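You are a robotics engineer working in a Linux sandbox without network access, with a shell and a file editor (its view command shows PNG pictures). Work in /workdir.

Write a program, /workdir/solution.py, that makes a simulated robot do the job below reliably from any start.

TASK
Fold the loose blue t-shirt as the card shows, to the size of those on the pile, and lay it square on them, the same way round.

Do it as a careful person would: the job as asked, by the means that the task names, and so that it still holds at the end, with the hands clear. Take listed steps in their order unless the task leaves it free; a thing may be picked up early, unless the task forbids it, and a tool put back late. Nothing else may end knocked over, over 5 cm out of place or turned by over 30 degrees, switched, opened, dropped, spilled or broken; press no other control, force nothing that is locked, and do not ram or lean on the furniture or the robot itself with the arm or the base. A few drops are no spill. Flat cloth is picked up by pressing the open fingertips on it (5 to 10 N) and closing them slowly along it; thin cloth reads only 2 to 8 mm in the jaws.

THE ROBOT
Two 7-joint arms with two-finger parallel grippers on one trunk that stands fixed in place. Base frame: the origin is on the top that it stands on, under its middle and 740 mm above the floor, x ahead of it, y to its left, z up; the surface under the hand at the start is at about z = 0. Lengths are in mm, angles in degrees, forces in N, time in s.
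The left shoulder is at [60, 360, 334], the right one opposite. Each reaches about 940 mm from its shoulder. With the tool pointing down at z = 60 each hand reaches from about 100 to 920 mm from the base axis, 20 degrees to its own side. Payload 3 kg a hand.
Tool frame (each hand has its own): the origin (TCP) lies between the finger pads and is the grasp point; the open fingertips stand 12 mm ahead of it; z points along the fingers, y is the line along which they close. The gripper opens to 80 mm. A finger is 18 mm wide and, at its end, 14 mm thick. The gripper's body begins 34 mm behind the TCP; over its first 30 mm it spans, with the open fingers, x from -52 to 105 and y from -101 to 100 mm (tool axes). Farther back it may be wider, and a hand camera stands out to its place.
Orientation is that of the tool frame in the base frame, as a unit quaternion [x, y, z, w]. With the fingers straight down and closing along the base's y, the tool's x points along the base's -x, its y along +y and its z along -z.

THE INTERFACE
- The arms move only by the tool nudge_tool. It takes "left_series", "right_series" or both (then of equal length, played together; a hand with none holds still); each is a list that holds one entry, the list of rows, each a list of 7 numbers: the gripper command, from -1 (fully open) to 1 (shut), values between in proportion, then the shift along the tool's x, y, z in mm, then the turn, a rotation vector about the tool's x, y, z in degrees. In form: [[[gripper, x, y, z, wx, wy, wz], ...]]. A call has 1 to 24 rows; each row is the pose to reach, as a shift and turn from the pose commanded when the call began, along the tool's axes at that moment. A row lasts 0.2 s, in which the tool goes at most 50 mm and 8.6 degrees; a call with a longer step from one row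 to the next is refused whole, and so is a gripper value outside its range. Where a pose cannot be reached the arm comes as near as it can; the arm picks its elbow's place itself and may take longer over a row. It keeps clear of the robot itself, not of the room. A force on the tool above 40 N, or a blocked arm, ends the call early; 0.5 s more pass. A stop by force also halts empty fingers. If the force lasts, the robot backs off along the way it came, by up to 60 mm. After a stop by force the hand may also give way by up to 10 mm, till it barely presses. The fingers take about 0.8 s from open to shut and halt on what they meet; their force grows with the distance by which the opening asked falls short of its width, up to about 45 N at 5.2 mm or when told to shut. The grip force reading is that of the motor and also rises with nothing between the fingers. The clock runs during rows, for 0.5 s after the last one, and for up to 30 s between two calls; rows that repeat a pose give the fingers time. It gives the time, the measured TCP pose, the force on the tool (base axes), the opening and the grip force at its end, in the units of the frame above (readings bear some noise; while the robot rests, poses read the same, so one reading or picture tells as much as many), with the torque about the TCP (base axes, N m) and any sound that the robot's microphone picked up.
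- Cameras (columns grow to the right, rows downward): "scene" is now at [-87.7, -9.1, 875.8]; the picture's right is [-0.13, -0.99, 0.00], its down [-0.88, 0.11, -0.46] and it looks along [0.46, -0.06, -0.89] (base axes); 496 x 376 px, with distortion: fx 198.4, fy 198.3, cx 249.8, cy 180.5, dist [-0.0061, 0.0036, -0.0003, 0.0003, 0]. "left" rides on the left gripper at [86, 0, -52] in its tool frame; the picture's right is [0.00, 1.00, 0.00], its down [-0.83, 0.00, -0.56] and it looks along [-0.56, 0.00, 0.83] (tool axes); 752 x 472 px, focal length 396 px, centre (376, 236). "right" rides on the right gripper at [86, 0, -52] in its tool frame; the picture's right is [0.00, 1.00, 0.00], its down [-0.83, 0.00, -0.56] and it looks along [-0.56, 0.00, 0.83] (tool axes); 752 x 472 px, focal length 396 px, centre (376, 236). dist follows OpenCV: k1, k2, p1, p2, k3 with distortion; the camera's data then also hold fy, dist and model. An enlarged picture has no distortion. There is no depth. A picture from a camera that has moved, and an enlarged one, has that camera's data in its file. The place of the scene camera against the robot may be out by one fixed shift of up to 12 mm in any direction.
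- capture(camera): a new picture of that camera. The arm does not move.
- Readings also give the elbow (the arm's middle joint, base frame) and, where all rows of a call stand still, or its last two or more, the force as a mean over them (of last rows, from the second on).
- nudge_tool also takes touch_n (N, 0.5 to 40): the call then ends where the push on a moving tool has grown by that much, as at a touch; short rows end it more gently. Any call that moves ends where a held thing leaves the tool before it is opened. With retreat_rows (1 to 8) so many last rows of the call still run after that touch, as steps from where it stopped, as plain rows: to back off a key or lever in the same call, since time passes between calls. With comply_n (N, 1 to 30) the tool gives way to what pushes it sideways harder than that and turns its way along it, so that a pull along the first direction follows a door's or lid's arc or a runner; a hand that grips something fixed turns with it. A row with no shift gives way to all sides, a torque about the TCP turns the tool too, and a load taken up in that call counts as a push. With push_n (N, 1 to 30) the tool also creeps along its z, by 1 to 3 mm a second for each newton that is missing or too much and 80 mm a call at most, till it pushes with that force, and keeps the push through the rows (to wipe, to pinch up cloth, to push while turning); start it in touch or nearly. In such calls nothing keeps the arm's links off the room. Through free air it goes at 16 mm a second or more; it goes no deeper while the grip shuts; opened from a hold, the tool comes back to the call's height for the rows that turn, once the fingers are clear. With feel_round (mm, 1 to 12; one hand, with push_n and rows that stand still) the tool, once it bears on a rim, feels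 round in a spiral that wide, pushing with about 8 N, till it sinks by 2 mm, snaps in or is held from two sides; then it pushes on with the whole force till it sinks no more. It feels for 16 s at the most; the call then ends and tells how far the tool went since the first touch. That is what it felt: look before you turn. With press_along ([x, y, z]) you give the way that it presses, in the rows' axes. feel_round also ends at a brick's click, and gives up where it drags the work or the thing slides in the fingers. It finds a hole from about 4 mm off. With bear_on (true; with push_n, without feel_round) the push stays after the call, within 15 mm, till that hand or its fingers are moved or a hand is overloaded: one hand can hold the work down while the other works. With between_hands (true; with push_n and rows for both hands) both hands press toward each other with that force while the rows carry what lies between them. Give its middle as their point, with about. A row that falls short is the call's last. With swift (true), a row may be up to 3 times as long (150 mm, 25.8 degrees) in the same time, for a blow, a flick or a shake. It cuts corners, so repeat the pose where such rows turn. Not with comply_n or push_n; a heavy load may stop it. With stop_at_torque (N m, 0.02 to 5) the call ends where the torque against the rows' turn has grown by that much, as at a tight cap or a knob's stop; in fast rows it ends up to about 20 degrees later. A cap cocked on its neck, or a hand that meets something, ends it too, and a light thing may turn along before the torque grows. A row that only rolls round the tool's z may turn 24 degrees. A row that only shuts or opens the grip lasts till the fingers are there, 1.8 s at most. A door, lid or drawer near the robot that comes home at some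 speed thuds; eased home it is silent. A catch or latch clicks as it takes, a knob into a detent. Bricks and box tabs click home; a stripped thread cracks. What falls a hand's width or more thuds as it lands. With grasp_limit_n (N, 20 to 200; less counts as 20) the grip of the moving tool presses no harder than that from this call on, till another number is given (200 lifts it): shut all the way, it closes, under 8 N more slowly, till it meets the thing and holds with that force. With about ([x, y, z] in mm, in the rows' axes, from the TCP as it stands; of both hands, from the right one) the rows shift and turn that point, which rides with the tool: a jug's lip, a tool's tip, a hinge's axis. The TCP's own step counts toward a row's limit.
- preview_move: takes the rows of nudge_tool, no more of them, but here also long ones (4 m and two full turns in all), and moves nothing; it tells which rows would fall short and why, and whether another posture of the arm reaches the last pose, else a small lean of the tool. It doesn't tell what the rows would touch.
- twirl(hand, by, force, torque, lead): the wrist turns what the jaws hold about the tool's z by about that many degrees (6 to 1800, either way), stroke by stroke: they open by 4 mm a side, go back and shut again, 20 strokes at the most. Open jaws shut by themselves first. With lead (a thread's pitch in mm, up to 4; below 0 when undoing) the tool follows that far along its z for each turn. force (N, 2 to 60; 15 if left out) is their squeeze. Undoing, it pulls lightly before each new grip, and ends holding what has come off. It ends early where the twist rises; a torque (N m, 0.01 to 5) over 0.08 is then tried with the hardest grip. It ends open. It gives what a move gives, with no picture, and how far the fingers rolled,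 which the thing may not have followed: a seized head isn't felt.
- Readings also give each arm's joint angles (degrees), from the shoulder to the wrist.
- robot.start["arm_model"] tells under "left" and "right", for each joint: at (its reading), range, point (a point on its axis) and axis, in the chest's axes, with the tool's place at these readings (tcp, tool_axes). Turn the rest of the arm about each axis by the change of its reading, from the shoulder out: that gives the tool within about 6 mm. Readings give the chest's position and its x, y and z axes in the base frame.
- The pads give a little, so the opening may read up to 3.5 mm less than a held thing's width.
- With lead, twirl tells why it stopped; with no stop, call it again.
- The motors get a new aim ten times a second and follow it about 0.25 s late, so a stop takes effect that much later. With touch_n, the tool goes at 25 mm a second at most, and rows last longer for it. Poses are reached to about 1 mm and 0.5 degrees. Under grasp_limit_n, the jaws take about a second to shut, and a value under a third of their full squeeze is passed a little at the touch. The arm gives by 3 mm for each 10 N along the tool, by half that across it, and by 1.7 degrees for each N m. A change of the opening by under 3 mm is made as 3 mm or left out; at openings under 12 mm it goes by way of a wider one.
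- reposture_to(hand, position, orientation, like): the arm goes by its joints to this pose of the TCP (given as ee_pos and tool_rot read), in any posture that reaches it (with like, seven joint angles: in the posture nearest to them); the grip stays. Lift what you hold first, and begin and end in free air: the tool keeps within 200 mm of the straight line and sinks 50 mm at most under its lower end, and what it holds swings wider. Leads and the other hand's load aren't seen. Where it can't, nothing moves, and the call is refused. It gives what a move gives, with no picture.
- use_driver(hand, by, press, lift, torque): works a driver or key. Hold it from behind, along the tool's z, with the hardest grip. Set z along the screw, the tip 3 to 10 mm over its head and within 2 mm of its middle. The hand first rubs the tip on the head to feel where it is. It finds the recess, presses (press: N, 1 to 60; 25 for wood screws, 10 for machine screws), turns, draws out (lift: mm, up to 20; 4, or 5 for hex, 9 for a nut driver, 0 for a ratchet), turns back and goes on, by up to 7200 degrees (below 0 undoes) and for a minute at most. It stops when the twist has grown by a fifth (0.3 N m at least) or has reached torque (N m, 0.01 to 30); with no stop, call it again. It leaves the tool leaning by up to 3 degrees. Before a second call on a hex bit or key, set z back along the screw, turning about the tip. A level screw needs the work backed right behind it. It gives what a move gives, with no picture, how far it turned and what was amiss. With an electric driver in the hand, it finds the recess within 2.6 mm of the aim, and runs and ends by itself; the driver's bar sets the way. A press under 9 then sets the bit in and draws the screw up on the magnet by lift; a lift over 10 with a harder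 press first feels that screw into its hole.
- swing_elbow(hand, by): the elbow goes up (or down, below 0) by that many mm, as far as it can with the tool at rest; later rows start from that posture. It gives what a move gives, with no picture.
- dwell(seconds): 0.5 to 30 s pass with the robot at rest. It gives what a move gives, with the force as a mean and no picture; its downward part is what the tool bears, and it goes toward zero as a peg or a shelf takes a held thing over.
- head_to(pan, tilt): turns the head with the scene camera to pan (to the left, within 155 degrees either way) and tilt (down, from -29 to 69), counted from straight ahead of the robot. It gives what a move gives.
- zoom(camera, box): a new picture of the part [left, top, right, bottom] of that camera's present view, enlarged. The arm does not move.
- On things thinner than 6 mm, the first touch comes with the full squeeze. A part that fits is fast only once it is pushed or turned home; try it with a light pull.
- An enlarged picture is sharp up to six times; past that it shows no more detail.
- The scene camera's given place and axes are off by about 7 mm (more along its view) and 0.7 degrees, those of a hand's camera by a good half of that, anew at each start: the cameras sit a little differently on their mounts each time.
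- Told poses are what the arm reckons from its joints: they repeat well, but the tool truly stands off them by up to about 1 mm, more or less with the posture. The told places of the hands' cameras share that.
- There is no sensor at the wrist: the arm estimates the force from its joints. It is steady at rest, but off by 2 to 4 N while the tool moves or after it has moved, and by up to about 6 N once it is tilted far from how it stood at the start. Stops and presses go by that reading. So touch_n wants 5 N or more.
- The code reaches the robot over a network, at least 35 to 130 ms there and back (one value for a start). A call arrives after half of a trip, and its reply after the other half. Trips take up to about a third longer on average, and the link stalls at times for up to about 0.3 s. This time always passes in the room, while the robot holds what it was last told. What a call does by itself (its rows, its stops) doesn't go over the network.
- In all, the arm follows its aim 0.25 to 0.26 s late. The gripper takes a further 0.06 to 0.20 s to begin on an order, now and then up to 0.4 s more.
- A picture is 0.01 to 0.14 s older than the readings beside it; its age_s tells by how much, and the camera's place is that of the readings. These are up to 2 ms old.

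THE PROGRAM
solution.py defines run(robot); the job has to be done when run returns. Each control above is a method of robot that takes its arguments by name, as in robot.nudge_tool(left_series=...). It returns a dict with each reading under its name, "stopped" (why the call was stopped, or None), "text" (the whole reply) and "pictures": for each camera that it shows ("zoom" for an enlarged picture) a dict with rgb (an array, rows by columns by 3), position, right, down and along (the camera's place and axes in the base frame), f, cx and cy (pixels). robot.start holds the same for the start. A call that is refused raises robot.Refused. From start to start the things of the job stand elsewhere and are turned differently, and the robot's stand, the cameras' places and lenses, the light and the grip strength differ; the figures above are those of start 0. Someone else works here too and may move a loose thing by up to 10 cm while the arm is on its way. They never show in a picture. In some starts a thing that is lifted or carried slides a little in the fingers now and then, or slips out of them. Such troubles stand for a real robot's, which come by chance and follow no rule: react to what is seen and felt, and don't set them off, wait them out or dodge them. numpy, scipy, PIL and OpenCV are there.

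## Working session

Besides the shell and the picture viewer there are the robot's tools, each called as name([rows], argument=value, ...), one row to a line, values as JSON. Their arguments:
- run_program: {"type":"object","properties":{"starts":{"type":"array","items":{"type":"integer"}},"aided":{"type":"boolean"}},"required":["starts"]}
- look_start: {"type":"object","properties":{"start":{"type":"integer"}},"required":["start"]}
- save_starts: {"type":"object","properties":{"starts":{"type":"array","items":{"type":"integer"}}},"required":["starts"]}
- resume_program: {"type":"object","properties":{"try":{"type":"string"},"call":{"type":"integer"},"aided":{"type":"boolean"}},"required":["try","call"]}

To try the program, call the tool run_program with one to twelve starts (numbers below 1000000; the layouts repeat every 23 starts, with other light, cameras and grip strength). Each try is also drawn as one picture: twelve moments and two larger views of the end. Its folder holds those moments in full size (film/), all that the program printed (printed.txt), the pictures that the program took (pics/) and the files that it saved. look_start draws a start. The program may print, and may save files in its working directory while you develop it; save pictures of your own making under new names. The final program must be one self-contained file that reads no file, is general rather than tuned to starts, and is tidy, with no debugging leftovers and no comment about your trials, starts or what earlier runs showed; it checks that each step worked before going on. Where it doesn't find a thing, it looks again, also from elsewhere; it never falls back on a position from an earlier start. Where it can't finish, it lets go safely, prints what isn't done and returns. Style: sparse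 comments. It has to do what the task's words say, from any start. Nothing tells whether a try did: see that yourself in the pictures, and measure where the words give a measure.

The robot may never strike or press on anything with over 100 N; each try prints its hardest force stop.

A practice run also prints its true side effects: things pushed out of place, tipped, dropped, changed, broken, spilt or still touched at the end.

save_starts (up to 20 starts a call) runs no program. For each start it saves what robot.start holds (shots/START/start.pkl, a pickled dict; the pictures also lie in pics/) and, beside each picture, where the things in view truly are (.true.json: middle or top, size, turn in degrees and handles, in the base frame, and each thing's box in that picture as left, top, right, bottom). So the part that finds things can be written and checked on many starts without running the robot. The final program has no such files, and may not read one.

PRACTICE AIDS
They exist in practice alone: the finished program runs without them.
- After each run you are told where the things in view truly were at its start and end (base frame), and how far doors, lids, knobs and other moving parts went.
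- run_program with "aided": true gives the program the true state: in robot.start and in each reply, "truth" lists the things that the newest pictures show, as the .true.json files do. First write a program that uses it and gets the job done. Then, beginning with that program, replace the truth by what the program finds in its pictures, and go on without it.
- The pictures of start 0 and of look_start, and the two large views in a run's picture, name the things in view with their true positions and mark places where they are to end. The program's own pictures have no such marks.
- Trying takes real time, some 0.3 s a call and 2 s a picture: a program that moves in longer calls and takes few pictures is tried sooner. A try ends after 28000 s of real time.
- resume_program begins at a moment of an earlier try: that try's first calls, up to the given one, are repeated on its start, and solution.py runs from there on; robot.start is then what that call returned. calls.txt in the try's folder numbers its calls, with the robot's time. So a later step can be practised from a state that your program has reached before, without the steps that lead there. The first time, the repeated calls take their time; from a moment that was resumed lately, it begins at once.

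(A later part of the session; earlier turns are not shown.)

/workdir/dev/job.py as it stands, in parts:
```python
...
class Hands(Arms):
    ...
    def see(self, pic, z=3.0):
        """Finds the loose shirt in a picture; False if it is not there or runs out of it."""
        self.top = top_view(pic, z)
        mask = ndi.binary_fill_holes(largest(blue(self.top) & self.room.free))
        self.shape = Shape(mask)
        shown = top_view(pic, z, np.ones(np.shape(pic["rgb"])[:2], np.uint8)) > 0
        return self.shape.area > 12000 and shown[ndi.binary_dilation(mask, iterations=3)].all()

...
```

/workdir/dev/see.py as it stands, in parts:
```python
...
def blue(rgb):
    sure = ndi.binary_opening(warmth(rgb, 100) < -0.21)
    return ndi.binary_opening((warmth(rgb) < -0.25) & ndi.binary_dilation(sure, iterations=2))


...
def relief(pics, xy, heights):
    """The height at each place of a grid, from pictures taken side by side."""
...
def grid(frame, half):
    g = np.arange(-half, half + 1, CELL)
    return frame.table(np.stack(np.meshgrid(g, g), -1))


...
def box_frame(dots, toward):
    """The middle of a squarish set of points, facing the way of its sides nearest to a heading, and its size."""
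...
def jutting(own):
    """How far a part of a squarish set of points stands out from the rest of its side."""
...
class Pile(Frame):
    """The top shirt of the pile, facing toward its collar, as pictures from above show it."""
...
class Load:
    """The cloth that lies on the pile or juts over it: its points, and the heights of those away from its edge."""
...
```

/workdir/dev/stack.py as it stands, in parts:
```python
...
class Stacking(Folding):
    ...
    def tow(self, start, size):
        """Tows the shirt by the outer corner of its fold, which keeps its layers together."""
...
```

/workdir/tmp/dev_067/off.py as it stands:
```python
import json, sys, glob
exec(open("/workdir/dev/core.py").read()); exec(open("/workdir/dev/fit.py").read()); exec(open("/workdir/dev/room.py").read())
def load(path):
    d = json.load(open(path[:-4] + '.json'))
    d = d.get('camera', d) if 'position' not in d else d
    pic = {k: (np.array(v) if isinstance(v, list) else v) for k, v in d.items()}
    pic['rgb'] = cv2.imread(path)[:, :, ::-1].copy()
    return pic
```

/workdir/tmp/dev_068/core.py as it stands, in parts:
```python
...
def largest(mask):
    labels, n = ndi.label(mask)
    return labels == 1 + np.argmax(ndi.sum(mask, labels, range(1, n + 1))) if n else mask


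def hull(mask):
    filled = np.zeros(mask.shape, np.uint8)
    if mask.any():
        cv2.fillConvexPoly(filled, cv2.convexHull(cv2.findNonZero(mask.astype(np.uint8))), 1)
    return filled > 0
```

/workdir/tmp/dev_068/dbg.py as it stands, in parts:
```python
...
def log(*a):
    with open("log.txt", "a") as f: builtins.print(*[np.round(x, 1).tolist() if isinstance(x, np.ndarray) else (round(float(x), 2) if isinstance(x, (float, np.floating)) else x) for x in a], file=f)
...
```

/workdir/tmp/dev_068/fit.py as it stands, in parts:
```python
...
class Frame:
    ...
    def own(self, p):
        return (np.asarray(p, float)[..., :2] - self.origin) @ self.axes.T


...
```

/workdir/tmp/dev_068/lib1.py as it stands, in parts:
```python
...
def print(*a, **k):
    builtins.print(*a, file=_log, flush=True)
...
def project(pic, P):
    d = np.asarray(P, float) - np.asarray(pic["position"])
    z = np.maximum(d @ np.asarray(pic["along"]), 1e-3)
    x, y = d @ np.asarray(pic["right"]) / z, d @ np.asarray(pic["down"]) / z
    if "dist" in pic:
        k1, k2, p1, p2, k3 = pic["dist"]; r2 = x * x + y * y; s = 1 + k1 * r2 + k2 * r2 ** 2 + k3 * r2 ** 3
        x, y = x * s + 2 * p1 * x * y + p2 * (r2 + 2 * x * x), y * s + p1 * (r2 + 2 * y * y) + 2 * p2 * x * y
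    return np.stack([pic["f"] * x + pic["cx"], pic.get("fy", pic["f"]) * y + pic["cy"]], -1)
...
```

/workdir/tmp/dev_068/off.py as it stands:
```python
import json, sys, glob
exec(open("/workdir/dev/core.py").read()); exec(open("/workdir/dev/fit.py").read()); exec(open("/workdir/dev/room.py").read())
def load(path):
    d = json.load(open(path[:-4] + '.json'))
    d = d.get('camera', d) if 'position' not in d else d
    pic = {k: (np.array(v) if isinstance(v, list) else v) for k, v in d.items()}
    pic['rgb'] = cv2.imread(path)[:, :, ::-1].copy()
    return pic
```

View /workdir/tmp/m.png

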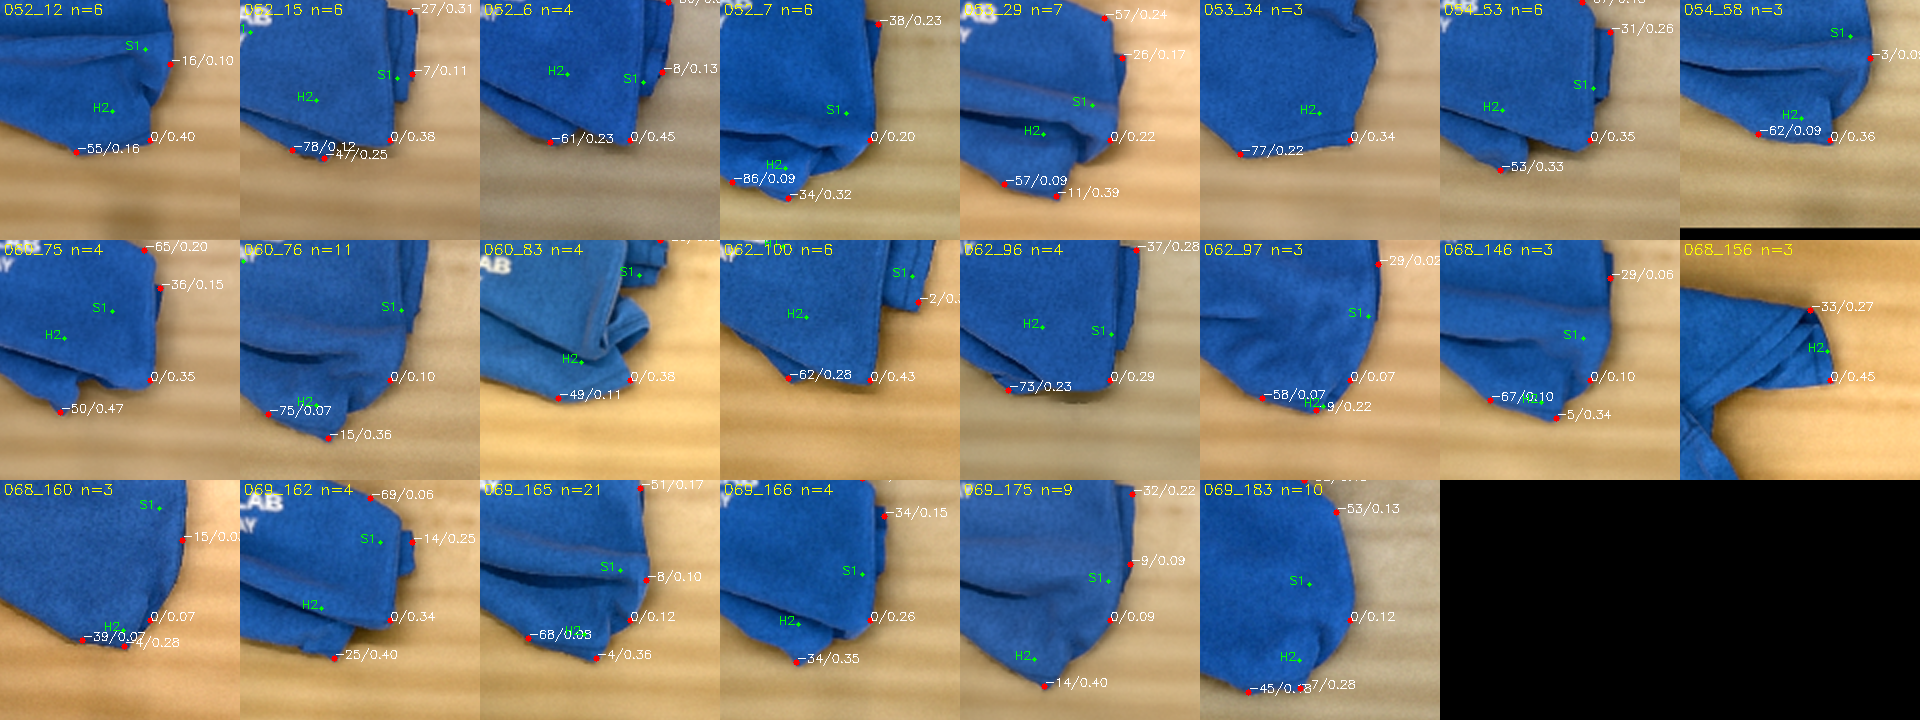

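```bash
cd /workdir; for r in 068 069; do echo == $r; for f in runs/${r}_start*; do echo -n "${f#*start}: first "; grep -m1 " END" $f/log.txt | sed 's/.*top/top/; s/ \[(.*//; s/ \[\]//' | tr '\n' ' '; echo -n " last "; grep " END" $f/log.txt | tail -1 | sed 's/ *END//; s/ \[(.*//'; done; done; tail -1 runs/069_start173/trace.txt | cut -c1-30; tail -1 runs/069_start181/trace.txt | cut -c1-30
cat > tmp/t83.py <<'EOF'
exec(open('/workdir/dev/off.py').read()); exec(open('/workdir/dev/see.py').read()); import pickle,os,re
d=pickle.load(open('runs/069_start173/tow7.pkl','rb')); ims=[cv2.resize(p['rgb'][:,:,::-1],None,fx=.6,fy=.6,interpolation=cv2.INTER_AREA) for p in d['pics']]
d=pickle.load(open('runs/069_start165/tow0.pkl','rb')); ims2=[cv2.resize(p['rgb'][:,:,::-1],None,fx=.6,fy=.6,interpolation=cv2.INTER_AREA) for p in d['pics']]
cv2.imwrite('tmp/m.png',np.vstack([np.hstack(ims),np.hstack(ims2)]))
EOF
python tmp/t83.py
```

```text
== 068
138: first top 97.0 neck [4.0, 102.0]  last  [[-87, -117], [-88, 126], [109, 128], [99, -103]] top 93.0 neck [-4.0, 92.0] []
140: first top 102.0 neck [2.0, 95.0]  last  [[-100, 105], [106, 114], [103, -113], [-90, -123]] top 96.0 neck [5.0, 94.0]
141: first top 98.0 neck [-3.0, 94.0]  last  [[-94, 120], [115, 123], [101, -109], [-82, -120]] top 97.0 neck [-3.0, 94.0]
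144: first top 98.0 neck [2.0, 90.0]  last  [[-75, 120], [121, 110], [99, -110], [-82, -111]] top 98.0 neck [4.0, 100.0]
145: first top 102.0 neck [5.0, 92.0]  last  [[-96, -120], [-110, 107], [104, 119], [86, -120]] top 95.0 neck [-2.0, 83.0]
146: first top 99.0 neck [3.0, 85.0]  last  [[-92, 119], [108, 116], [86, -124], [-93, -122]] top 95.0 neck [5.0, 85.0]
148: first top 100.0 neck [-9.0, 99.0]  last  [[-91, -113], [-96, 111], [104, 117], [101, -108]] top 100.0 neck [-9.0, 99.0]
149: first top 105.0 neck [-14.0, 106.0]  last  [[-106, 111], [102, 118], [97, -115], [-98, -118]] top 96.0 neck [14.0, 97.0]
151: first top 103.0 neck [-1.0, 95.0]  last  [[-92, -118], [-95, 106], [102, 114], [92, -118]] top 94.0 neck [1.0, 95.0]
156: first top 105.0 neck [5.0, 80.0]  last  [[-99, -120], [-113, 115], [86, 128], [80, -119]] top 94.0 neck [7.0, 85.0]
159: first top 106.0 neck [5.0, 87.0]  last  [[-89, 113], [116, 110], [82, -123], [-81, -125]] top 97.0 neck [-1.0, 78.0]
160: first top 97.0 neck [-20.0, 107.0]  last  [[-93, -118], [-113, 118], [105, 127], [90, -107]] top 96.0 neck [-2.0, 97.0]
== 069
162: first top 102.0 neck [10.0, 95.0]  last  [[-99, -113], [-101, 118], [109, 122], [93, -114]] top 96.0 neck [10.0, 96.0]
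165: first top 103.0 neck [-72.0, 123.0]  last  [[-106, -108], [-105, 116], [83, 120], [80, -116]] top 97.0 neck [-1.0, 85.0]
166: first top 99.0 neck [9.0, 100.0]  last  [[-103, -116], [-94, 106], [105, 93], [89, -121]] top 99.0 neck [9.0, 100.0]
170: first top 102.0 neck [-5.0, 82.0]  last  [[-84, 121], [113, 117], [100, -113], [-91, -119]] top 96.0 neck [-7.0, 83.0]
173: first top 106.0 neck [-37.0, 95.0]  last  [[-110, 115], [84, 133], [88, -102], [-100, -119]] top 95.0 neck [-2.0, 98.0]
175: first top 96.0 neck [11.0, 99.0]  last  [[-105, -109], [-99, 114], [100, 111], [83, -118]] top 96.0 neck [11.0, 99.0]
176: first top 101.0 neck [-2.0, 89.0]  last  [[-99, -117], [-111, 114], [95, 125], [94, -109]] top 95.0 neck [-3.0, 89.0]
177: first top 102.0 neck [16.0, 85.0]  last  [[-95, -114], [-87, 117], [104, 111], [94, -123]] top 94.0 neck [15.0, 85.0]
178: first top 101.0 neck [-18.0, 107.0]  last  [[-106, 122], [98, 124], [80, -110], [-108, -106]] top 96.0 neck [-15.0, 89.0]
180: first top 102.0 neck [-27.0, 95.0]  last  [[-97, -114], [-100, 125], [84, 128], [78, -122]] top 93.0 neck [10.0, 72.0]
181: first top 102.0 neck [3.0, 93.0]  last  [[-99, 119], [103, 126], [92, -105], [-93, -113]] top 95.0 neck [6.0, 92.0]
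183: first top 101.0 neck [-11.0, 103.0]  last  [[-96, -116], [-107, 118], [94, 126], [79, -102]] top 96.0 neck [-1.0, 95.0]
1833.6 w4434 n8 {} l [420.0, 1
310.3 repost right [220.2, -59
```

View /workdir/tmp/m.png

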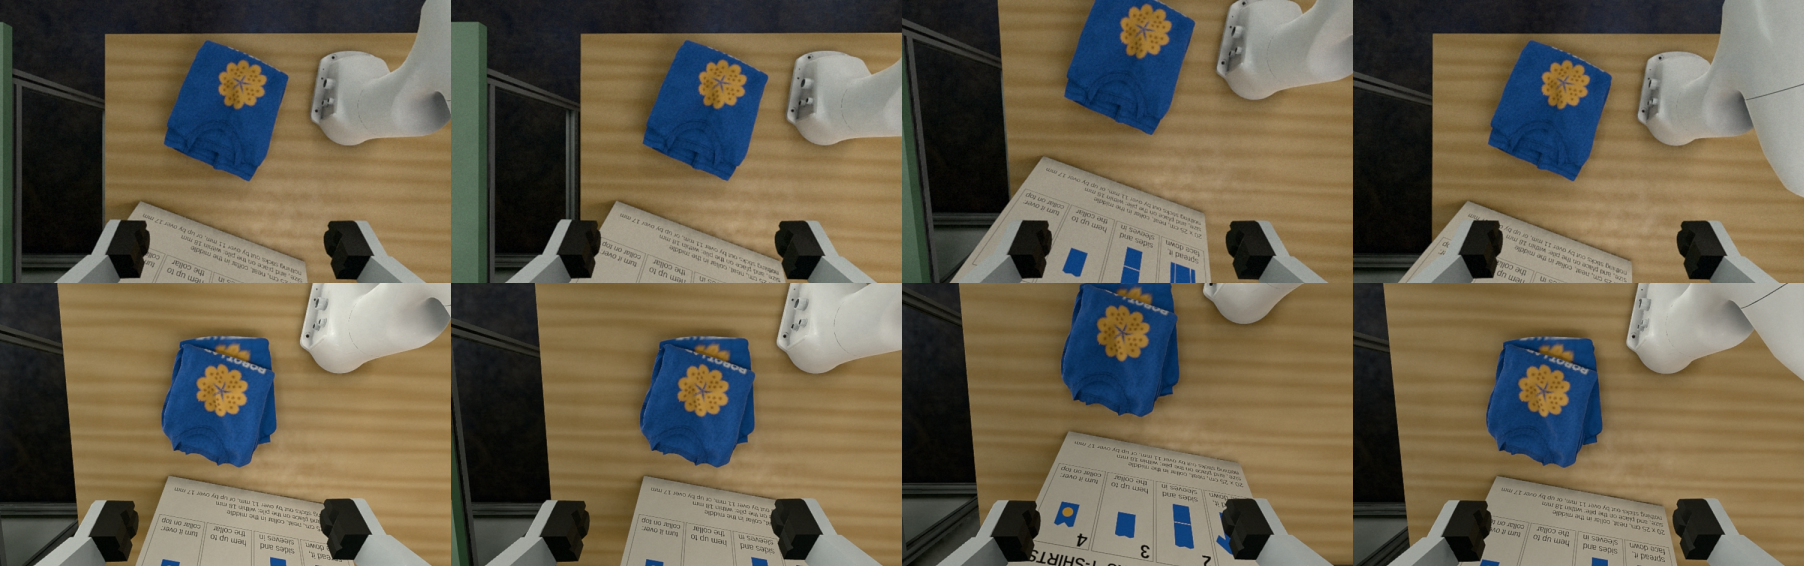

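```bash
cd /workdir; cat > tmp/t84.py <<'EOF'
import glob,re,numpy as np
R=[]
for f in sorted(glob.glob('runs/06[3789]_start*')):
    L=open(f+'/log.txt').read().splitlines(); fl=lambda s:[float(x) for x in re.findall(r'-?\d+\.?\d*',s)]
    for i,l in enumerate(L):
        if l.startswith('TOW'):
            t=fl(l); pin=fl([x for x in L[:i] if 'pinch' in x][-1].replace('np.float64','')); pile=fl([x for x in L[:i] if x.startswith('pile')][-1]); pk=fl([x for x in L[:i] if x.startswith('PACK')][-1])
            land=[x for x in L[i:] if 'LANDED' in x]; room=fl([x for x in L[:i] if x.startswith('room')][-1])
            if not land: continue
            a=fl(land[0]); R.append((a[3],f[5:].replace('start',''),t,pin[-2],pile[:3],pk,room,a[1:3]))
for r in sorted(R,key=lambda r:r[0]): print(f"{r[0]:6.1f} {r[1]:9} at{r[7]} start({r[2][0]:.0f},{r[2][1]:.0f},{r[2][2]:.0f}) sz({r[2][3]:.0f},{r[2][4]:.0f}) f{r[5][2]} grip({r[2][5]:.0f},{r[2][6]:.0f}) len{r[2][-1]:.0f} w{r[3]} pile({r[4][0]:.0f},{r[4][1]:.0f},{r[4][2]:.0f}) card({r[6][1]:.0f},{r[6][2]:.0f},{r[6][3]:.0f})")
EOF
python tmp/t84.py
```

```text
 -20.3 069_165   at[-13.5, 15.5] start(562,-28,0) sz(208,236) f0.91 grip(-83,-82) len745 w3.6 pile(180,-624,4) card(459,-350,-10)
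  -8.5 069_180   at[-6.6, 12.3] start(572,-10,0) sz(224,240) f0.89 grip(-77,-100) len832 w5.9 pile(158,-707,18) card(500,-314,-5)
  -7.7 063_1014  at[-7.9, 1.4] start(567,-22,7) sz(216,243) f0.91 grip(-90,-99) len776 w3.5 pile(194,-606,-26) card(445,-502,6)
  -7.1 063_1020  at[-4.3, 2.3] start(553,26,6) sz(215,239) f0.92 grip(-87,-99) len805 w7.7 pile(153,-586,-23) card(530,-247,-12)
  -6.7 069_173   at[-7.5, 9.9] start(527,-20,0) sz(204,238) f0.95 grip(-80,-92) len848 w5.5 pile(52,-649,-20) card(412,-463,-20)
  -6.6 063_1020  at[-7.1, -1.2] start(542,30,9) sz(215,243) f0.92 grip(-91,-96) len800 w3.6 pile(154,-586,-23) card(523,-246,-11)
  -6.6 067_119   at[-12.2, 13.0] start(569,-20,-1) sz(215,233) f0.9 grip(-92,-84) len753 w3.4 pile(181,-625,3) card(461,-350,-11)
  -6.1 068_156   at[2.1, 4.0] start(538,-19,-4) sz(214,242) f0.91 grip(-81,-102) len784 w7.4 pile(63,-585,3) card(465,-308,-9)
  -6.0 069_178   at[2.7, 12.2] start(563,-27,0) sz(218,242) f0.91 grip(-85,-94) len766 w6.7 pile(150,-617,-8) card(436,-422,11)
  -5.5 069_173   at[-2.9, 7.7] start(522,-23,-1) sz(210,235) f0.96 grip(-85,-90) len841 w6.0 pile(52,-649,-20) card(413,-463,-20)
  -5.4 063_1024  at[-10.2, 10.2] start(524,-28,1) sz(213,237) f0.94 grip(-85,-87) len843 w7.4 pile(52,-655,-20) card(416,-471,-21)
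  -5.2 068_149   at[-9.9, 6.0] start(545,59,9) sz(223,230) f0.93 grip(-95,-91) len863 w5.1 pile(121,-581,-13) card(387,-216,-4)
  -5.2 069_183   at[0.8, 5.0] start(563,-39,-2) sz(214,234) f0.91 grip(-82,-93) len741 w3.5 pile(257,-662,9) card(518,-500,-1)
  -4.7 069_165   at[-9.1, 8.7] start(574,-27,1) sz(212,241) f0.89 grip(-87,-98) len756 w7.3 pile(179,-624,3) card(459,-350,-10)
  -4.5 068_156   at[-3.5, 5.8] start(527,-12,-3) sz(218,242) f0.92 grip(-86,-100) len791 w7.8 pile(60,-589,3) card(464,-308,-9)
  -4.5 067_132   at[-0.3, 2.0] start(572,-28,2) sz(206,241) f0.94 grip(-84,-97) len773 w7.8 pile(143,-618,-8) card(428,-423,11)
  -4.5 068_160   at[-7.8, 8.2] start(567,-42,-3) sz(224,233) f0.92 grip(-82,-95) len745 w6.7 pile(261,-666,9) card(528,-508,-1)
  -3.7 068_148   at[4.1, -2.2] start(568,-41,0) sz(210,236) f0.92 grip(-81,-91) len607 w3.9 pile(264,-540,13) card(508,-473,-2)
  -3.7 067_120   at[-1.8, 2.2] start(568,-38,-1) sz(214,239) f0.93 grip(-85,-98) len673 w4.2 pile(169,-571,18) card(383,-482,9)
  -3.7 068_145   at[7.7, -1.4] start(573,-42,0) sz(220,242) f0.91 grip(-80,-97) len726 w6.3 pile(102,-570,13) card(300,-425,18)
  -3.6 068_138   at[3.3, 6.9] start(524,-49,1) sz(224,241) f0.92 grip(-79,-94) len789 w3.6 pile(22,-592,-1) card(403,-348,-10)
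  -2.9 063_1030  at[3.0, 3.5] start(534,-21,-2) sz(210,241) f0.93 grip(-80,-95) len772 w6.8 pile(67,-584,4) card(468,-304,-9)
  -2.6 067_129   at[-1.8, 7.7] start(556,9,7) sz(210,239) f0.93 grip(-84,-100) len754 w8.0 pile(186,-585,11) card(390,-293,11)
  -2.4 069_181   at[1.7, 3.1] start(573,-28,-3) sz(215,240) f0.92 grip(-83,-100) len743 w7.3 pile(167,-594,-4) card(468,-376,-16)
  -2.4 069_176   at[-0.8, 0.3] start(525,-28,-3) sz(214,241) f0.94 grip(-88,-94) len747 w5.3 pile(105,-618,8) card(409,-468,-17)
  -1.9 063_1015  at[-5.7, -1.4] start(518,-29,-2) sz(211,239) f0.94 grip(-84,-100) len738 w7.0 pile(141,-588,-13) card(439,-508,-5)
  -1.2 067_122   at[1.0, -0.7] start(570,-40,0) sz(224,240) f0.89 grip(-79,-94) len729 w5.5 pile(102,-574,14) card(298,-427,18)
  -0.9 068_140   at[2.8, -3.8] start(568,-43,2) sz(211,238) f0.95 grip(-88,-92) len760 w4.6 pile(196,-605,-26) card(447,-502,5)
  -0.8 068_141   at[5.0, 3.6] start(525,-41,0) sz(210,238) f0.96 grip(-78,-98) len728 w5.7 pile(147,-588,-14) card(449,-511,-6)
  -0.8 067_126   at[3.0, 0.3] start(539,42,14) sz(220,242) f0.93 grip(-94,-96) len843 w6.0 pile(123,-583,-13) card(401,-214,-4)
  -0.8 069_162   at[0.9, 4.8] start(570,-28,2) sz(216,239) f0.93 grip(-89,-99) len680 w6.4 pile(185,-580,18) card(519,-426,-14)
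  -0.0 063_1012  at[6.0, -11.0] start(547,-38,4) sz(213,240) f0.95 grip(-87,-98) len813 w4.1 pile(16,-590,-1) card(396,-346,-10)
   0.0 063_1018  at[-2.0, -4.0] start(562,-8,0) sz(212,244) f0.92 grip(-87,-99) len765 w5.3 pile(185,-566,-8) card(401,-322,-5)
  -0.0 063_1021  at[10.0, -9.0] start(530,-13,-2) sz(210,242) f0.93 grip(-81,-97) len838 w5.5 pile(33,-625,-7) card(458,-322,-14)
  -0.0 063_1023  at[3.0, -7.0] start(542,57,12) sz(209,237) f0.94 grip(-88,-94) len863 w6.2 pile(119,-580,-13) card(389,-212,-4)
  -0.0 063_1026  at[-1.0, -1.0] start(551,26,7) sz(203,244) f0.96 grip(-77,-104) len769 w7.8 pile(185,-588,12) card(389,-295,12)
   0.0 063_1027  at[-2.0, -4.0] start(534,-6,-2) sz(211,240) f0.93 grip(-89,-100) len769 w6.1 pile(108,-619,8) card(413,-468,-17)
   0.0 067_125   at[3.0, -5.0] start(560,-24,0) sz(212,244) f0.95 grip(-87,-103) len624 w6.7 pile(264,-540,14) card(510,-473,-2)
   0.0 067_128   at[13.0, -4.0] start(567,-37,0) sz(210,242) f0.93 grip(-74,-102) len737 w6.8 pile(100,-586,10) card(407,-453,-8)
  -0.0 067_136   at[4.0, -6.0] start(552,1,2) sz(210,238) f0.94 grip(-87,-99) len786 w5.9 pile(160,-589,-19) card(443,-300,9)
  -0.0 068_149   at[1.0, 1.0] start(544,42,11) sz(220,237) f0.93 grip(-94,-92) len849 w5.5 pile(121,-582,-13) card(401,-212,-4)
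   0.0 068_151   at[0.0, -6.0] start(573,-30,5) sz(207,240) f0.94 grip(-82,-100) len745 w6.5 pile(100,-590,9) card(421,-452,-8)
   0.0 068_156   at[8.0, -4.0] start(526,-35,-3) sz(205,244) f0.94 grip(-79,-98) len765 w4.7 pile(62,-585,3) card(455,-314,-10)
  -0.0 068_159   at[7.0, -2.0] start(554,2,4) sz(211,236) f0.92 grip(-86,-98) len790 w3.3 pile(159,-593,-18) card(441,-306,10)
   0.0 069_170   at[5.0, -1.0] start(532,-42,0) sz(212,240) f0.92 grip(-73,-100) len808 w6.1 pile(36,-625,-6) card(470,-318,-15)
  -0.0 069_173   at[-4.0, -1.0] start(526,-32,-2) sz(207,243) f0.91 grip(-85,-94) len837 w7.6 pile(52,-649,-20) card(413,-463,-20)
  -0.0 069_173   at[-10.0, 5.0] start(527,-18,0) sz(216,242) f0.93 grip(-88,-99) len847 w7.7 pile(52,-649,-20) card(413,-463,-20)
   0.0 069_177   at[7.0, -3.0] start(574,-30,-1) sz(216,236) f0.9 grip(-82,-97) len745 w6.3 pile(115,-590,1) card(439,-378,-5)
   0.8 069_166   at[4.0, -9.1] start(567,-18,-2) sz(219,237) f0.89 grip(-89,-100) len693 w7.3 pile(164,-572,18) card(373,-483,9)
   1.3 069_175   at[-3.3, -6.8] start(554,22,5) sz(222,241) f0.89 grip(-92,-93) len761 w6.8 pile(185,-591,12) card(392,-300,12)
   1.3 068_146   at[2.7, -1.1] start(545,28,3) sz(212,243) f0.94 grip(-78,-103) len813 w4.8 pile(160,-585,-22) card(532,-245,-11)
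   1.4 067_131   at[4.3, -11.7] start(568,-29,-2) sz(206,240) f0.95 grip(-82,-101) len748 w4.5 pile(110,-588,1) card(439,-374,-4)
   2.3 063_1033  at[4.1, -9.9] start(553,13,1) sz(207,244) f0.93 grip(-84,-101) len808 w7.2 pile(157,-589,-19) card(439,-300,9)
   3.0 067_116   at[4.0, -2.2] start(569,-17,1) sz(213,243) f0.91 grip(-88,-93) len688 w6.8 pile(184,-580,18) card(517,-424,-14)
   4.3 068_144   at[4.1, -7.4] start(562,-43,0) sz(210,240) f0.93 grip(-75,-99) len743 w5.9 pile(186,-571,-8) card(401,-332,-5)
   5.2 067_123   at[8.2, -13.9] start(554,28,6) sz(215,239) f0.9 grip(-82,-99) len806 w6.1 pile(156,-584,-23) card(528,-245,-11)
```

```bash
cd /workdir; cat >> tmp/t84.py <<'EOF'
print()
X=np.array([[1,r[2][5]+r[2][3]/2-22,r[2][6]+r[2][4]/2-23,r[2][3]-213,r[2][4]-240,r[2][2],r[4][2],(r[2][-1]-770)/100,r[1].startswith('069')] for r in R],float); Y=np.array([[*r[7],r[0]] for r in R]); ok=Y[:,2]>-15
for cols in ([0],[0,2],[0,1,2],[0,1,2,3,4],[0,1,2,3,4,5,6,7,8]):
    A=X[ok][:,cols]; b=np.linalg.lstsq(A,Y[ok],rcond=None)[0]; res=Y[ok]-A@b; se=np.sqrt(np.diag(np.linalg.inv(A.T@A)))[:,None]*res.std(0)
    print(cols,'res',res.std(0).round(2)); print(np.c_[b,se].round(2))
EOF
python tmp/t84.py | tail -32
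```

```text
   1.3 068_146   at[2.7, -1.1] start(545,28,3) sz(212,243) f0.94 grip(-78,-103) len813 w4.8 pile(160,-585,-22) card(532,-245,-11)
   1.4 067_131   at[4.3, -11.7] start(568,-29,-2) sz(206,240) f0.95 grip(-82,-101) len748 w4.5 pile(110,-588,1) card(439,-374,-4)
   2.3 063_1033  at[4.1, -9.9] start(553,13,1) sz(207,244) f0.93 grip(-84,-101) len808 w7.2 pile(157,-589,-19) card(439,-300,9)
   3.0 067_116   at[4.0, -2.2] start(569,-17,1) sz(213,243) f0.91 grip(-88,-93) len688 w6.8 pile(184,-580,18) card(517,-424,-14)
   4.3 068_144   at[4.1, -7.4] start(562,-43,0) sz(210,240) f0.93 grip(-75,-99) len743 w5.9 pile(186,-571,-8) card(401,-332,-5)
   5.2 067_123   at[8.2, -13.9] start(554,28,6) sz(215,239) f0.9 grip(-82,-99) len806 w6.1 pile(156,-584,-23) card(528,-245,-11)

[0] res [5.65 6.41 3.11]
[[ 0.27  0.11 -1.94  0.76  0.86  0.42]]
[0, 2] res [5.4  6.04 2.99]
[[ 0.24  0.15 -1.95  0.73  0.81  0.4 ]
 [-0.49  0.63 -0.25  0.21  0.24  0.12]]
[0, 1, 2] res [5.21 5.87 2.98]
[[ 0.11  0.02 -1.92  0.71  0.79  0.4 ]
 [ 0.29  0.29 -0.06  0.15  0.16  0.08]
 [-0.39  0.74 -0.27  0.21  0.24  0.12]]
[0, 1, 2, 3, 4] res [4.95 5.58 2.85]
[[ 0.27 -0.18 -1.83  0.67  0.76  0.39]
 [ 0.37  0.24 -0.03  0.15  0.16  0.08]
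 [-0.26  0.6  -0.21  0.21  0.23  0.12]
 [-0.25  0.19 -0.1   0.14  0.16  0.08]
 [ 0.27 -0.44  0.2   0.23  0.26  0.13]]
[0, 1, 2, 3, 4, 5, 6, 7, 8] res [4.72 5.33 2.8 ]
[[ 0.17 -0.43 -1.94  0.92  1.04  0.55]
 [ 0.46  0.14  0.01  0.16  0.18  0.09]
 [-0.18  0.53 -0.18  0.2   0.23  0.12]
 [-0.28  0.19 -0.12  0.14  0.16  0.09]
 [ 0.24 -0.41  0.18  0.22  0.25  0.13]
 [ 0.26 -0.2   0.12  0.2   0.23  0.12]
 [-0.01  0.03  0.    0.07  0.08  0.04]
 [-2.44  1.99 -0.73  1.66  1.87  0.98]
 [-1.21  2.49 -0.26  1.56  1.77  0.93]]
```

```bash
cd /workdir; cat > tmp/t85.py <<'EOF'
exec(open('/workdir/dev/off.py').read()); exec(open('/workdir/dev/see.py').read()); import pickle,os,re
for f in ['runs/069_start173','runs/069_start170','runs/069_start176','runs/069_start162','runs/069_start180']:
    T=sorted(glob.glob(f+'/tow*.pkl'),key=lambda s:int(re.findall(r'tow(\d+)',s)[0])); pile=Pile(pickle.load(open(f+'/pile.pkl','rb'))['pics'])
    for t in T:
        d=pickle.load(open(t,'rb')); tr=[x for x in d['truth'] or [] if x['name']=='blue t-shirt']; out=[]
        for sub in ([0,1,2,3],[0,1,3],[0,3]):
            L=Load(pile,[d['pics'][i] for i in sub]); F,size=box_frame(L.dots,pile.heading); up=L.heights-np.median(L.heights)
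            out.append(f"{up.max():.0f}@{pile.own(L.inner[up.argmax()]).round()} j{jutting(F.own(L.dots)):.0f} {size.round()}")
        print(t[9:],tr[0]['top_z'] if tr else 0,*out,sep=' | ')
EOF
python tmp/t85.py
```

```text
start173/tow0.pkl | 106.0 | 25@[ 66. -22.] j10 [227. 248.] | 24@[ 66. -20.] j8 [227. 247.] | 25@[ 64. -24.] j8 [228. 247.]
start173/tow1.pkl | 100.0 | 17@[ 68. -42.] j7 [216. 250.] | 16@[76. 42.] j10 [218. 250.] | 27@[ -76. -110.] j6 [211. 250.]
start173/tow2.pkl | 96.0 | 14@[ 64. -30.] j15 [220. 249.] | 14@[-58.  -8.] j16 [220. 249.] | 14@[ 68. -82.] j13 [220. 248.]
start173/tow3.pkl | 96.0 | 22@[ -80. -110.] j13 [218. 249.] | 23@[ -80. -110.] j16 [218. 248.] | 29@[ -78. -110.] j14 [220. 249.]
start173/tow4.pkl | 99.0 | 15@[ 66. -20.] j3 [215. 239.] | 15@[ 68. -18.] j3 [215. 239.] | 19@[ -74. -106.] j3 [216. 238.]
start173/tow5.pkl | 99.0 | 15@[ -82. -106.] j4 [216. 246.] | 15@[ -82. -106.] j5 [217. 244.] | 27@[ -82. -106.] j5 [217. 245.]
start173/tow6.pkl | 95.0 | 13@[ -68. -108.] j3 [215. 245.] | 13@[ -68. -108.] j3 [215. 245.] | 30@[ -76. -108.] j4 [215. 246.]
start173/tow7.pkl | 94.0 | 22@[ -82. -108.] j4 [214. 248.] | 22@[ -82. -108.] j4 [214. 248.] | 26@[ -72. -108.] j4 [214. 248.]
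start173/tow8.pkl | 94.0 | 23@[ -82. -108.] j4 [214. 248.] | 23@[ -82. -108.] j4 [214. 248.] | 30@[ -66. -108.] j4 [214. 248.]
start173/tow9.pkl | 99.0 | 17@[ -84. -108.] j4 [204. 242.] | 17@[ -84. -106.] j6 [204. 242.] | 24@[ -80. -108.] j4 [202. 242.]
start173/tow10.pkl | 96.0 | 27@[ -88. -104.] j10 [204. 242.] | 27@[ -88. -104.] j12 [204. 242.] | 29@[ -82. -106.] j7 [201. 245.]
start173/tow11.pkl | 96.0 | 23@[ -90. -104.] j9 [203. 249.] | 23@[ -90. -104.] j9 [202. 246.] | 24@[ -80. -106.] j9 [205. 245.]
start173/tow12.pkl | 103.0 | 16@[ 70. -76.] j4 [204. 250.] | 15@[ 68. -80.] j5 [207. 248.] | 30@[ -84. -108.] j5 [204. 248.]
start173/tow13.pkl | 95.0 | 21@[ -66. -110.] j5 [216. 249.] | 21@[ -66. -110.] j5 [216. 247.] | 35@[ -70. -110.] j8 [216. 248.]
start173/tow14.pkl | 95.0 | 30@[ -74. -110.] j8 [216. 249.] | 30@[ -72. -110.] j7 [216. 249.] | 33@[ -72. -108.] j11 [215. 249.]
start173/tow15.pkl | 95.0 | 23@[ -76. -110.] j4 [214. 251.] | 23@[ -76. -110.] j5 [216. 249.] | 30@[ -76. -108.] j10 [214. 248.]
start170/tow0.pkl | 102.0 | 14@[ -78. -106.] j8 [206. 254.] | 22@[ -78. -104.] j8 [206. 254.] | 24@[ -76. -104.] j8 [204. 255.]
start170/tow1.pkl | 100.0 | 16@[ -78. -106.] j8 [208. 252.] | 25@[ -70. -104.] j8 [208. 252.] | 27@[ -76. -104.] j8 [206. 252.]
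start170/tow2.pkl | 96.0 | 13@[ -80. -106.] j8 [208. 252.] | 23@[ -72. -104.] j8 [208. 252.] | 26@[ -70. -102.] j9 [208. 252.]
start176/tow0.pkl | 101.0 | 14@[-94.  48.] j4 [210. 245.] | 13@[-94.  46.] j3 [210. 245.] | 12@[-96.  28.] j4 [209. 245.]
start176/tow1.pkl | 95.0 | 10@[-50. -20.] j4 [211. 245.] | 10@[-48. -18.] j3 [212. 243.] | 11@[ 62. -88.] j5 [209. 247.]
start162/tow0.pkl | 102.0 | 17@[ 68. -62.] j7 [224. 240.] | 16@[ 64. -72.] j7 [222. 242.] | 16@[ 58. -80.] j7 [224. 240.]
start162/tow1.pkl | 96.0 | 10@[ 66. -72.] j10 [224. 242.] | 10@[ 60. -90.] j10 [224. 242.] | 11@[ 62. -86.] j10 [224. 240.]
start180/tow0.pkl | 102.0 | 14@[ 64. -38.] j8 [221. 249.] | 14@[ 64. -18.] j6 [221. 249.] | 13@[ 64. -40.] j5 [221. 247.]
start180/tow1.pkl | 100.0 | 14@[-98. -22.] j7 [224. 252.] | 15@[-100.  -20.] j8 [224. 252.] | 25@[-106.   38.] j13 [225. 252.]
start180/tow2.pkl | 102.0 | 16@[-94.  50.] j11 [232. 254.] | 15@[-94.  54.] j11 [231. 255.] | 15@[-86.  36.] j11 [231. 254.]
start180/tow3.pkl | 97.0 | 13@[-36. -32.] j11 [231. 254.] | 13@[-36. -32.] j11 [231. 254.] | 11@[-40. -32.] j14 [235. 256.]
start180/tow4.pkl | 93.0 | 11@[-60. -52.] j9 [232. 253.] | 11@[-62. -52.] j9 [232. 251.] | 11@[-54. -56.] j13 [231. 252.]
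```

```bash
cd /workdir; cat > tmp/t86.py <<'EOF'
exec(open('/workdir/dev/off.py').read()); exec(open('/workdir/dev/see.py').read()); import pickle,os,re
rows=[]
for f,k in (('069_start173',14),('069_start173',2),('069_start170',2)):
    pile=Pile(pickle.load(open(f'runs/{f}/pile.pkl','rb'))['pics']); d=pickle.load(open(f'runs/{f}/tow{k}.pkl','rb')); xy=grid(pile,150); ims=[]
    for p in d['pics'][:4]:
        fine=cv2.resize(xy,None,fx=2,fy=2); ims.append(cv2.convertScaleAbs(cv2.remap(p['rgb'],project(p,np.dstack([fine,np.full(fine.shape[:2],pile.height+18)])).astype(np.float32),None,cv2.INTER_CUBIC)[:,:,::-1],alpha=1.5))
    h=relief(d['pics'],xy,pile.height+np.arange(-30,56,1.5)); ims.append(cv2.resize(cv2.applyColorMap(np.clip((h-pile.height+30)*3,0,255).astype(np.uint8),cv2.COLORMAP_JET),None,fx=2,fy=2,interpolation=cv2.INTER_NEAREST))
    L=Load(pile,d['pics']); m=np.zeros((302,302,3),np.uint8)
    for P,c in ((L.dots,100),(L.inner,200)): q=((pile.own(P)+150)).round().astype(int).clip(0,300); m[q[:,1],q[:,0]]=c
    ims.append(cv2.dilate(m,np.ones((2,2),np.uint8))); rows.append(np.hstack(ims))
cv2.imwrite('tmp/m.png',np.vstack(rows))
EOF
python tmp/t86.py
```

```text
(no output)
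```

View /workdir/tmp/m.png

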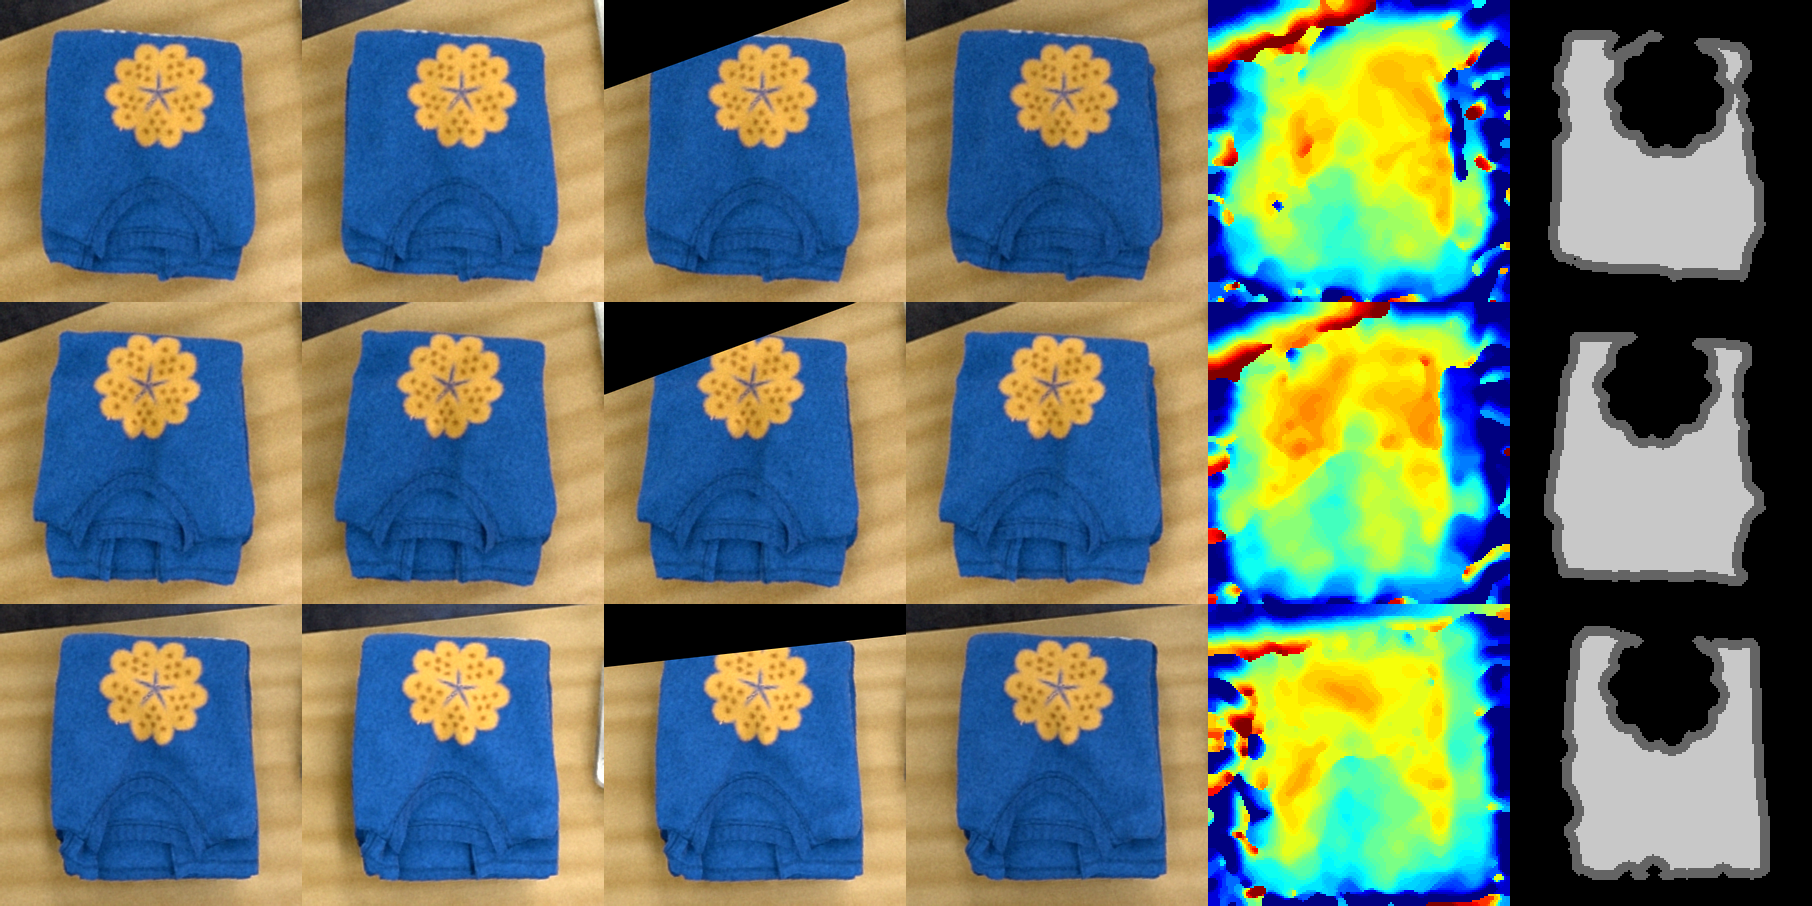

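```bash
cd /workdir; cat > tmp/t87.py <<'EOF'
exec(open('/workdir/dev/off.py').read()); exec(open('/workdir/dev/see.py').read()); import pickle,os,re
from multiprocessing import Pool
cv2.setNumThreads(1)
def grain(pic, edges):
    rgb = np.asarray(pic["rgb"])
    light = np.log(rgb.sum(2, dtype=np.float32) + 20)
    mask = np.float32(edges | ndi.binary_erosion(hull(largest(blue(rgb))), iterations=3))
    return mask * (cv2.GaussianBlur(light, (0, 0), 0.8) - cv2.GaussianBlur(light * mask, (0, 0), 5) / (cv2.GaussianBlur(mask, (0, 0), 5) + 1e-6))
def relief2(pics, xy, heights, edges=False, sig=2.5):
    grains, score = [grain(p, edges) for p in pics], []
    for z in heights:
        grid = np.dstack([xy, np.full(xy.shape[:2], z)])
        seen = np.array([cv2.remap(g, project(p, grid).astype(np.float32), None, cv2.INTER_LINEAR) for p, g in zip(pics, grains)])
        common, total = (cv2.GaussianBlur(v, (0, 0), sig) for v in (seen.mean(0) ** 2, (seen ** 2).mean(0)))
        score.append(common / (total + 1e-6))
    return ndi.median_filter(heights[np.argmax(score, 0)], 5)
def one(f):
    T=sorted(glob.glob(f+'/tow*.pkl'),key=lambda s:int(re.findall(r'tow(\d+)',s)[0])); R=[]
    if not T: return R
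    pile=Pile(pickle.load(open(f+'/pile.pkl','rb'))['pics'])
    for t in T:
        d=pickle.load(open(t,'rb')); tr=[x for x in d['truth'] or [] if x['name']=='blue t-shirt']
        L=Load(pile,d['pics'])
        if not tr or len(L.dots)<9000: continue
        xy=grid(pile,150); m=np.zeros(xy.shape[:2],bool); q=((pile.own(L.dots)+150)/2).round().astype(int).clip(0,150); m[q[:,1],q[:,0]]=1
        D=ndi.distance_transform_edt(hull(m))*2; out=[tr[0]['top_z'],L.heights.max(),np.median(L.heights)]
        for sig in (2.5,3.5):
            h=ndi.gaussian_filter(ndi.median_filter(relief2(d['pics'],xy,pile.height+np.arange(-10,56,1.5),False,sig),9),3)
            for e in (10,16): out+=[h[D>e].max(),np.median(h[D>e])]
        R.append((t,out,pile.height))
    return R
with Pool(6) as p: R=sum(p.map(one,sorted(glob.glob('runs/06[789]_start*'))),[])
pickle.dump(R,open('tmp/ups.pkl','wb')); A=np.array([r[1] for r in R]); print(len(A))
for k,n in zip(range(1,11,2),('old','2.5/10','2.5/16','3.5/10','3.5/16')):
    e=A[:,k]-A[:,0]; up=A[:,k]-A[:,k+1]; print(n,'max-true',np.percentile(e,[0,5,50,95,100]).round(1),'up',np.percentile(up,[5,50,95,100]).round(1),'corr',np.corrcoef(up,A[:,0])[0,1].round(2), 'median',np.percentile(A[:,k+1],[5,50,95]).round(1))
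EOF
nproc; time python tmp/t87.py
```

```text
2
144
old max-true [-8.1 -5.9 -2.5  8.4 15.3] up [ 7.3 12.7 22.9 32.6] corr 0.51 median [79.9 83.5 87.2]
2.5/10 max-true [-6.9 -4.7 -1.5  1.5  6.5] up [ 6.7 10.8 16.8 30. ] corr 0.83 median [82.2 85.3 88.5]
2.5/16 max-true [-7.2 -4.7 -1.7  1.1  6.5] up [ 6.5 10.6 16.7 29.9] corr 0.83 median [82.4 85.5 88.8]
3.5/10 max-true [-7.9 -5.1 -1.8  1.5  6.5] up [ 6.5 10.8 17.  27.8] corr 0.79 median [82.2 85.2 88.4]
3.5/16 max-true [-8.5 -5.3 -2.1  1.3  6.5] up [ 6.4 10.5 16.6 27.7] corr 0.81 median [82.4 85.5 88.7]
real	1m21.999s
user	2m29.894s
sys	0m1.797s
```

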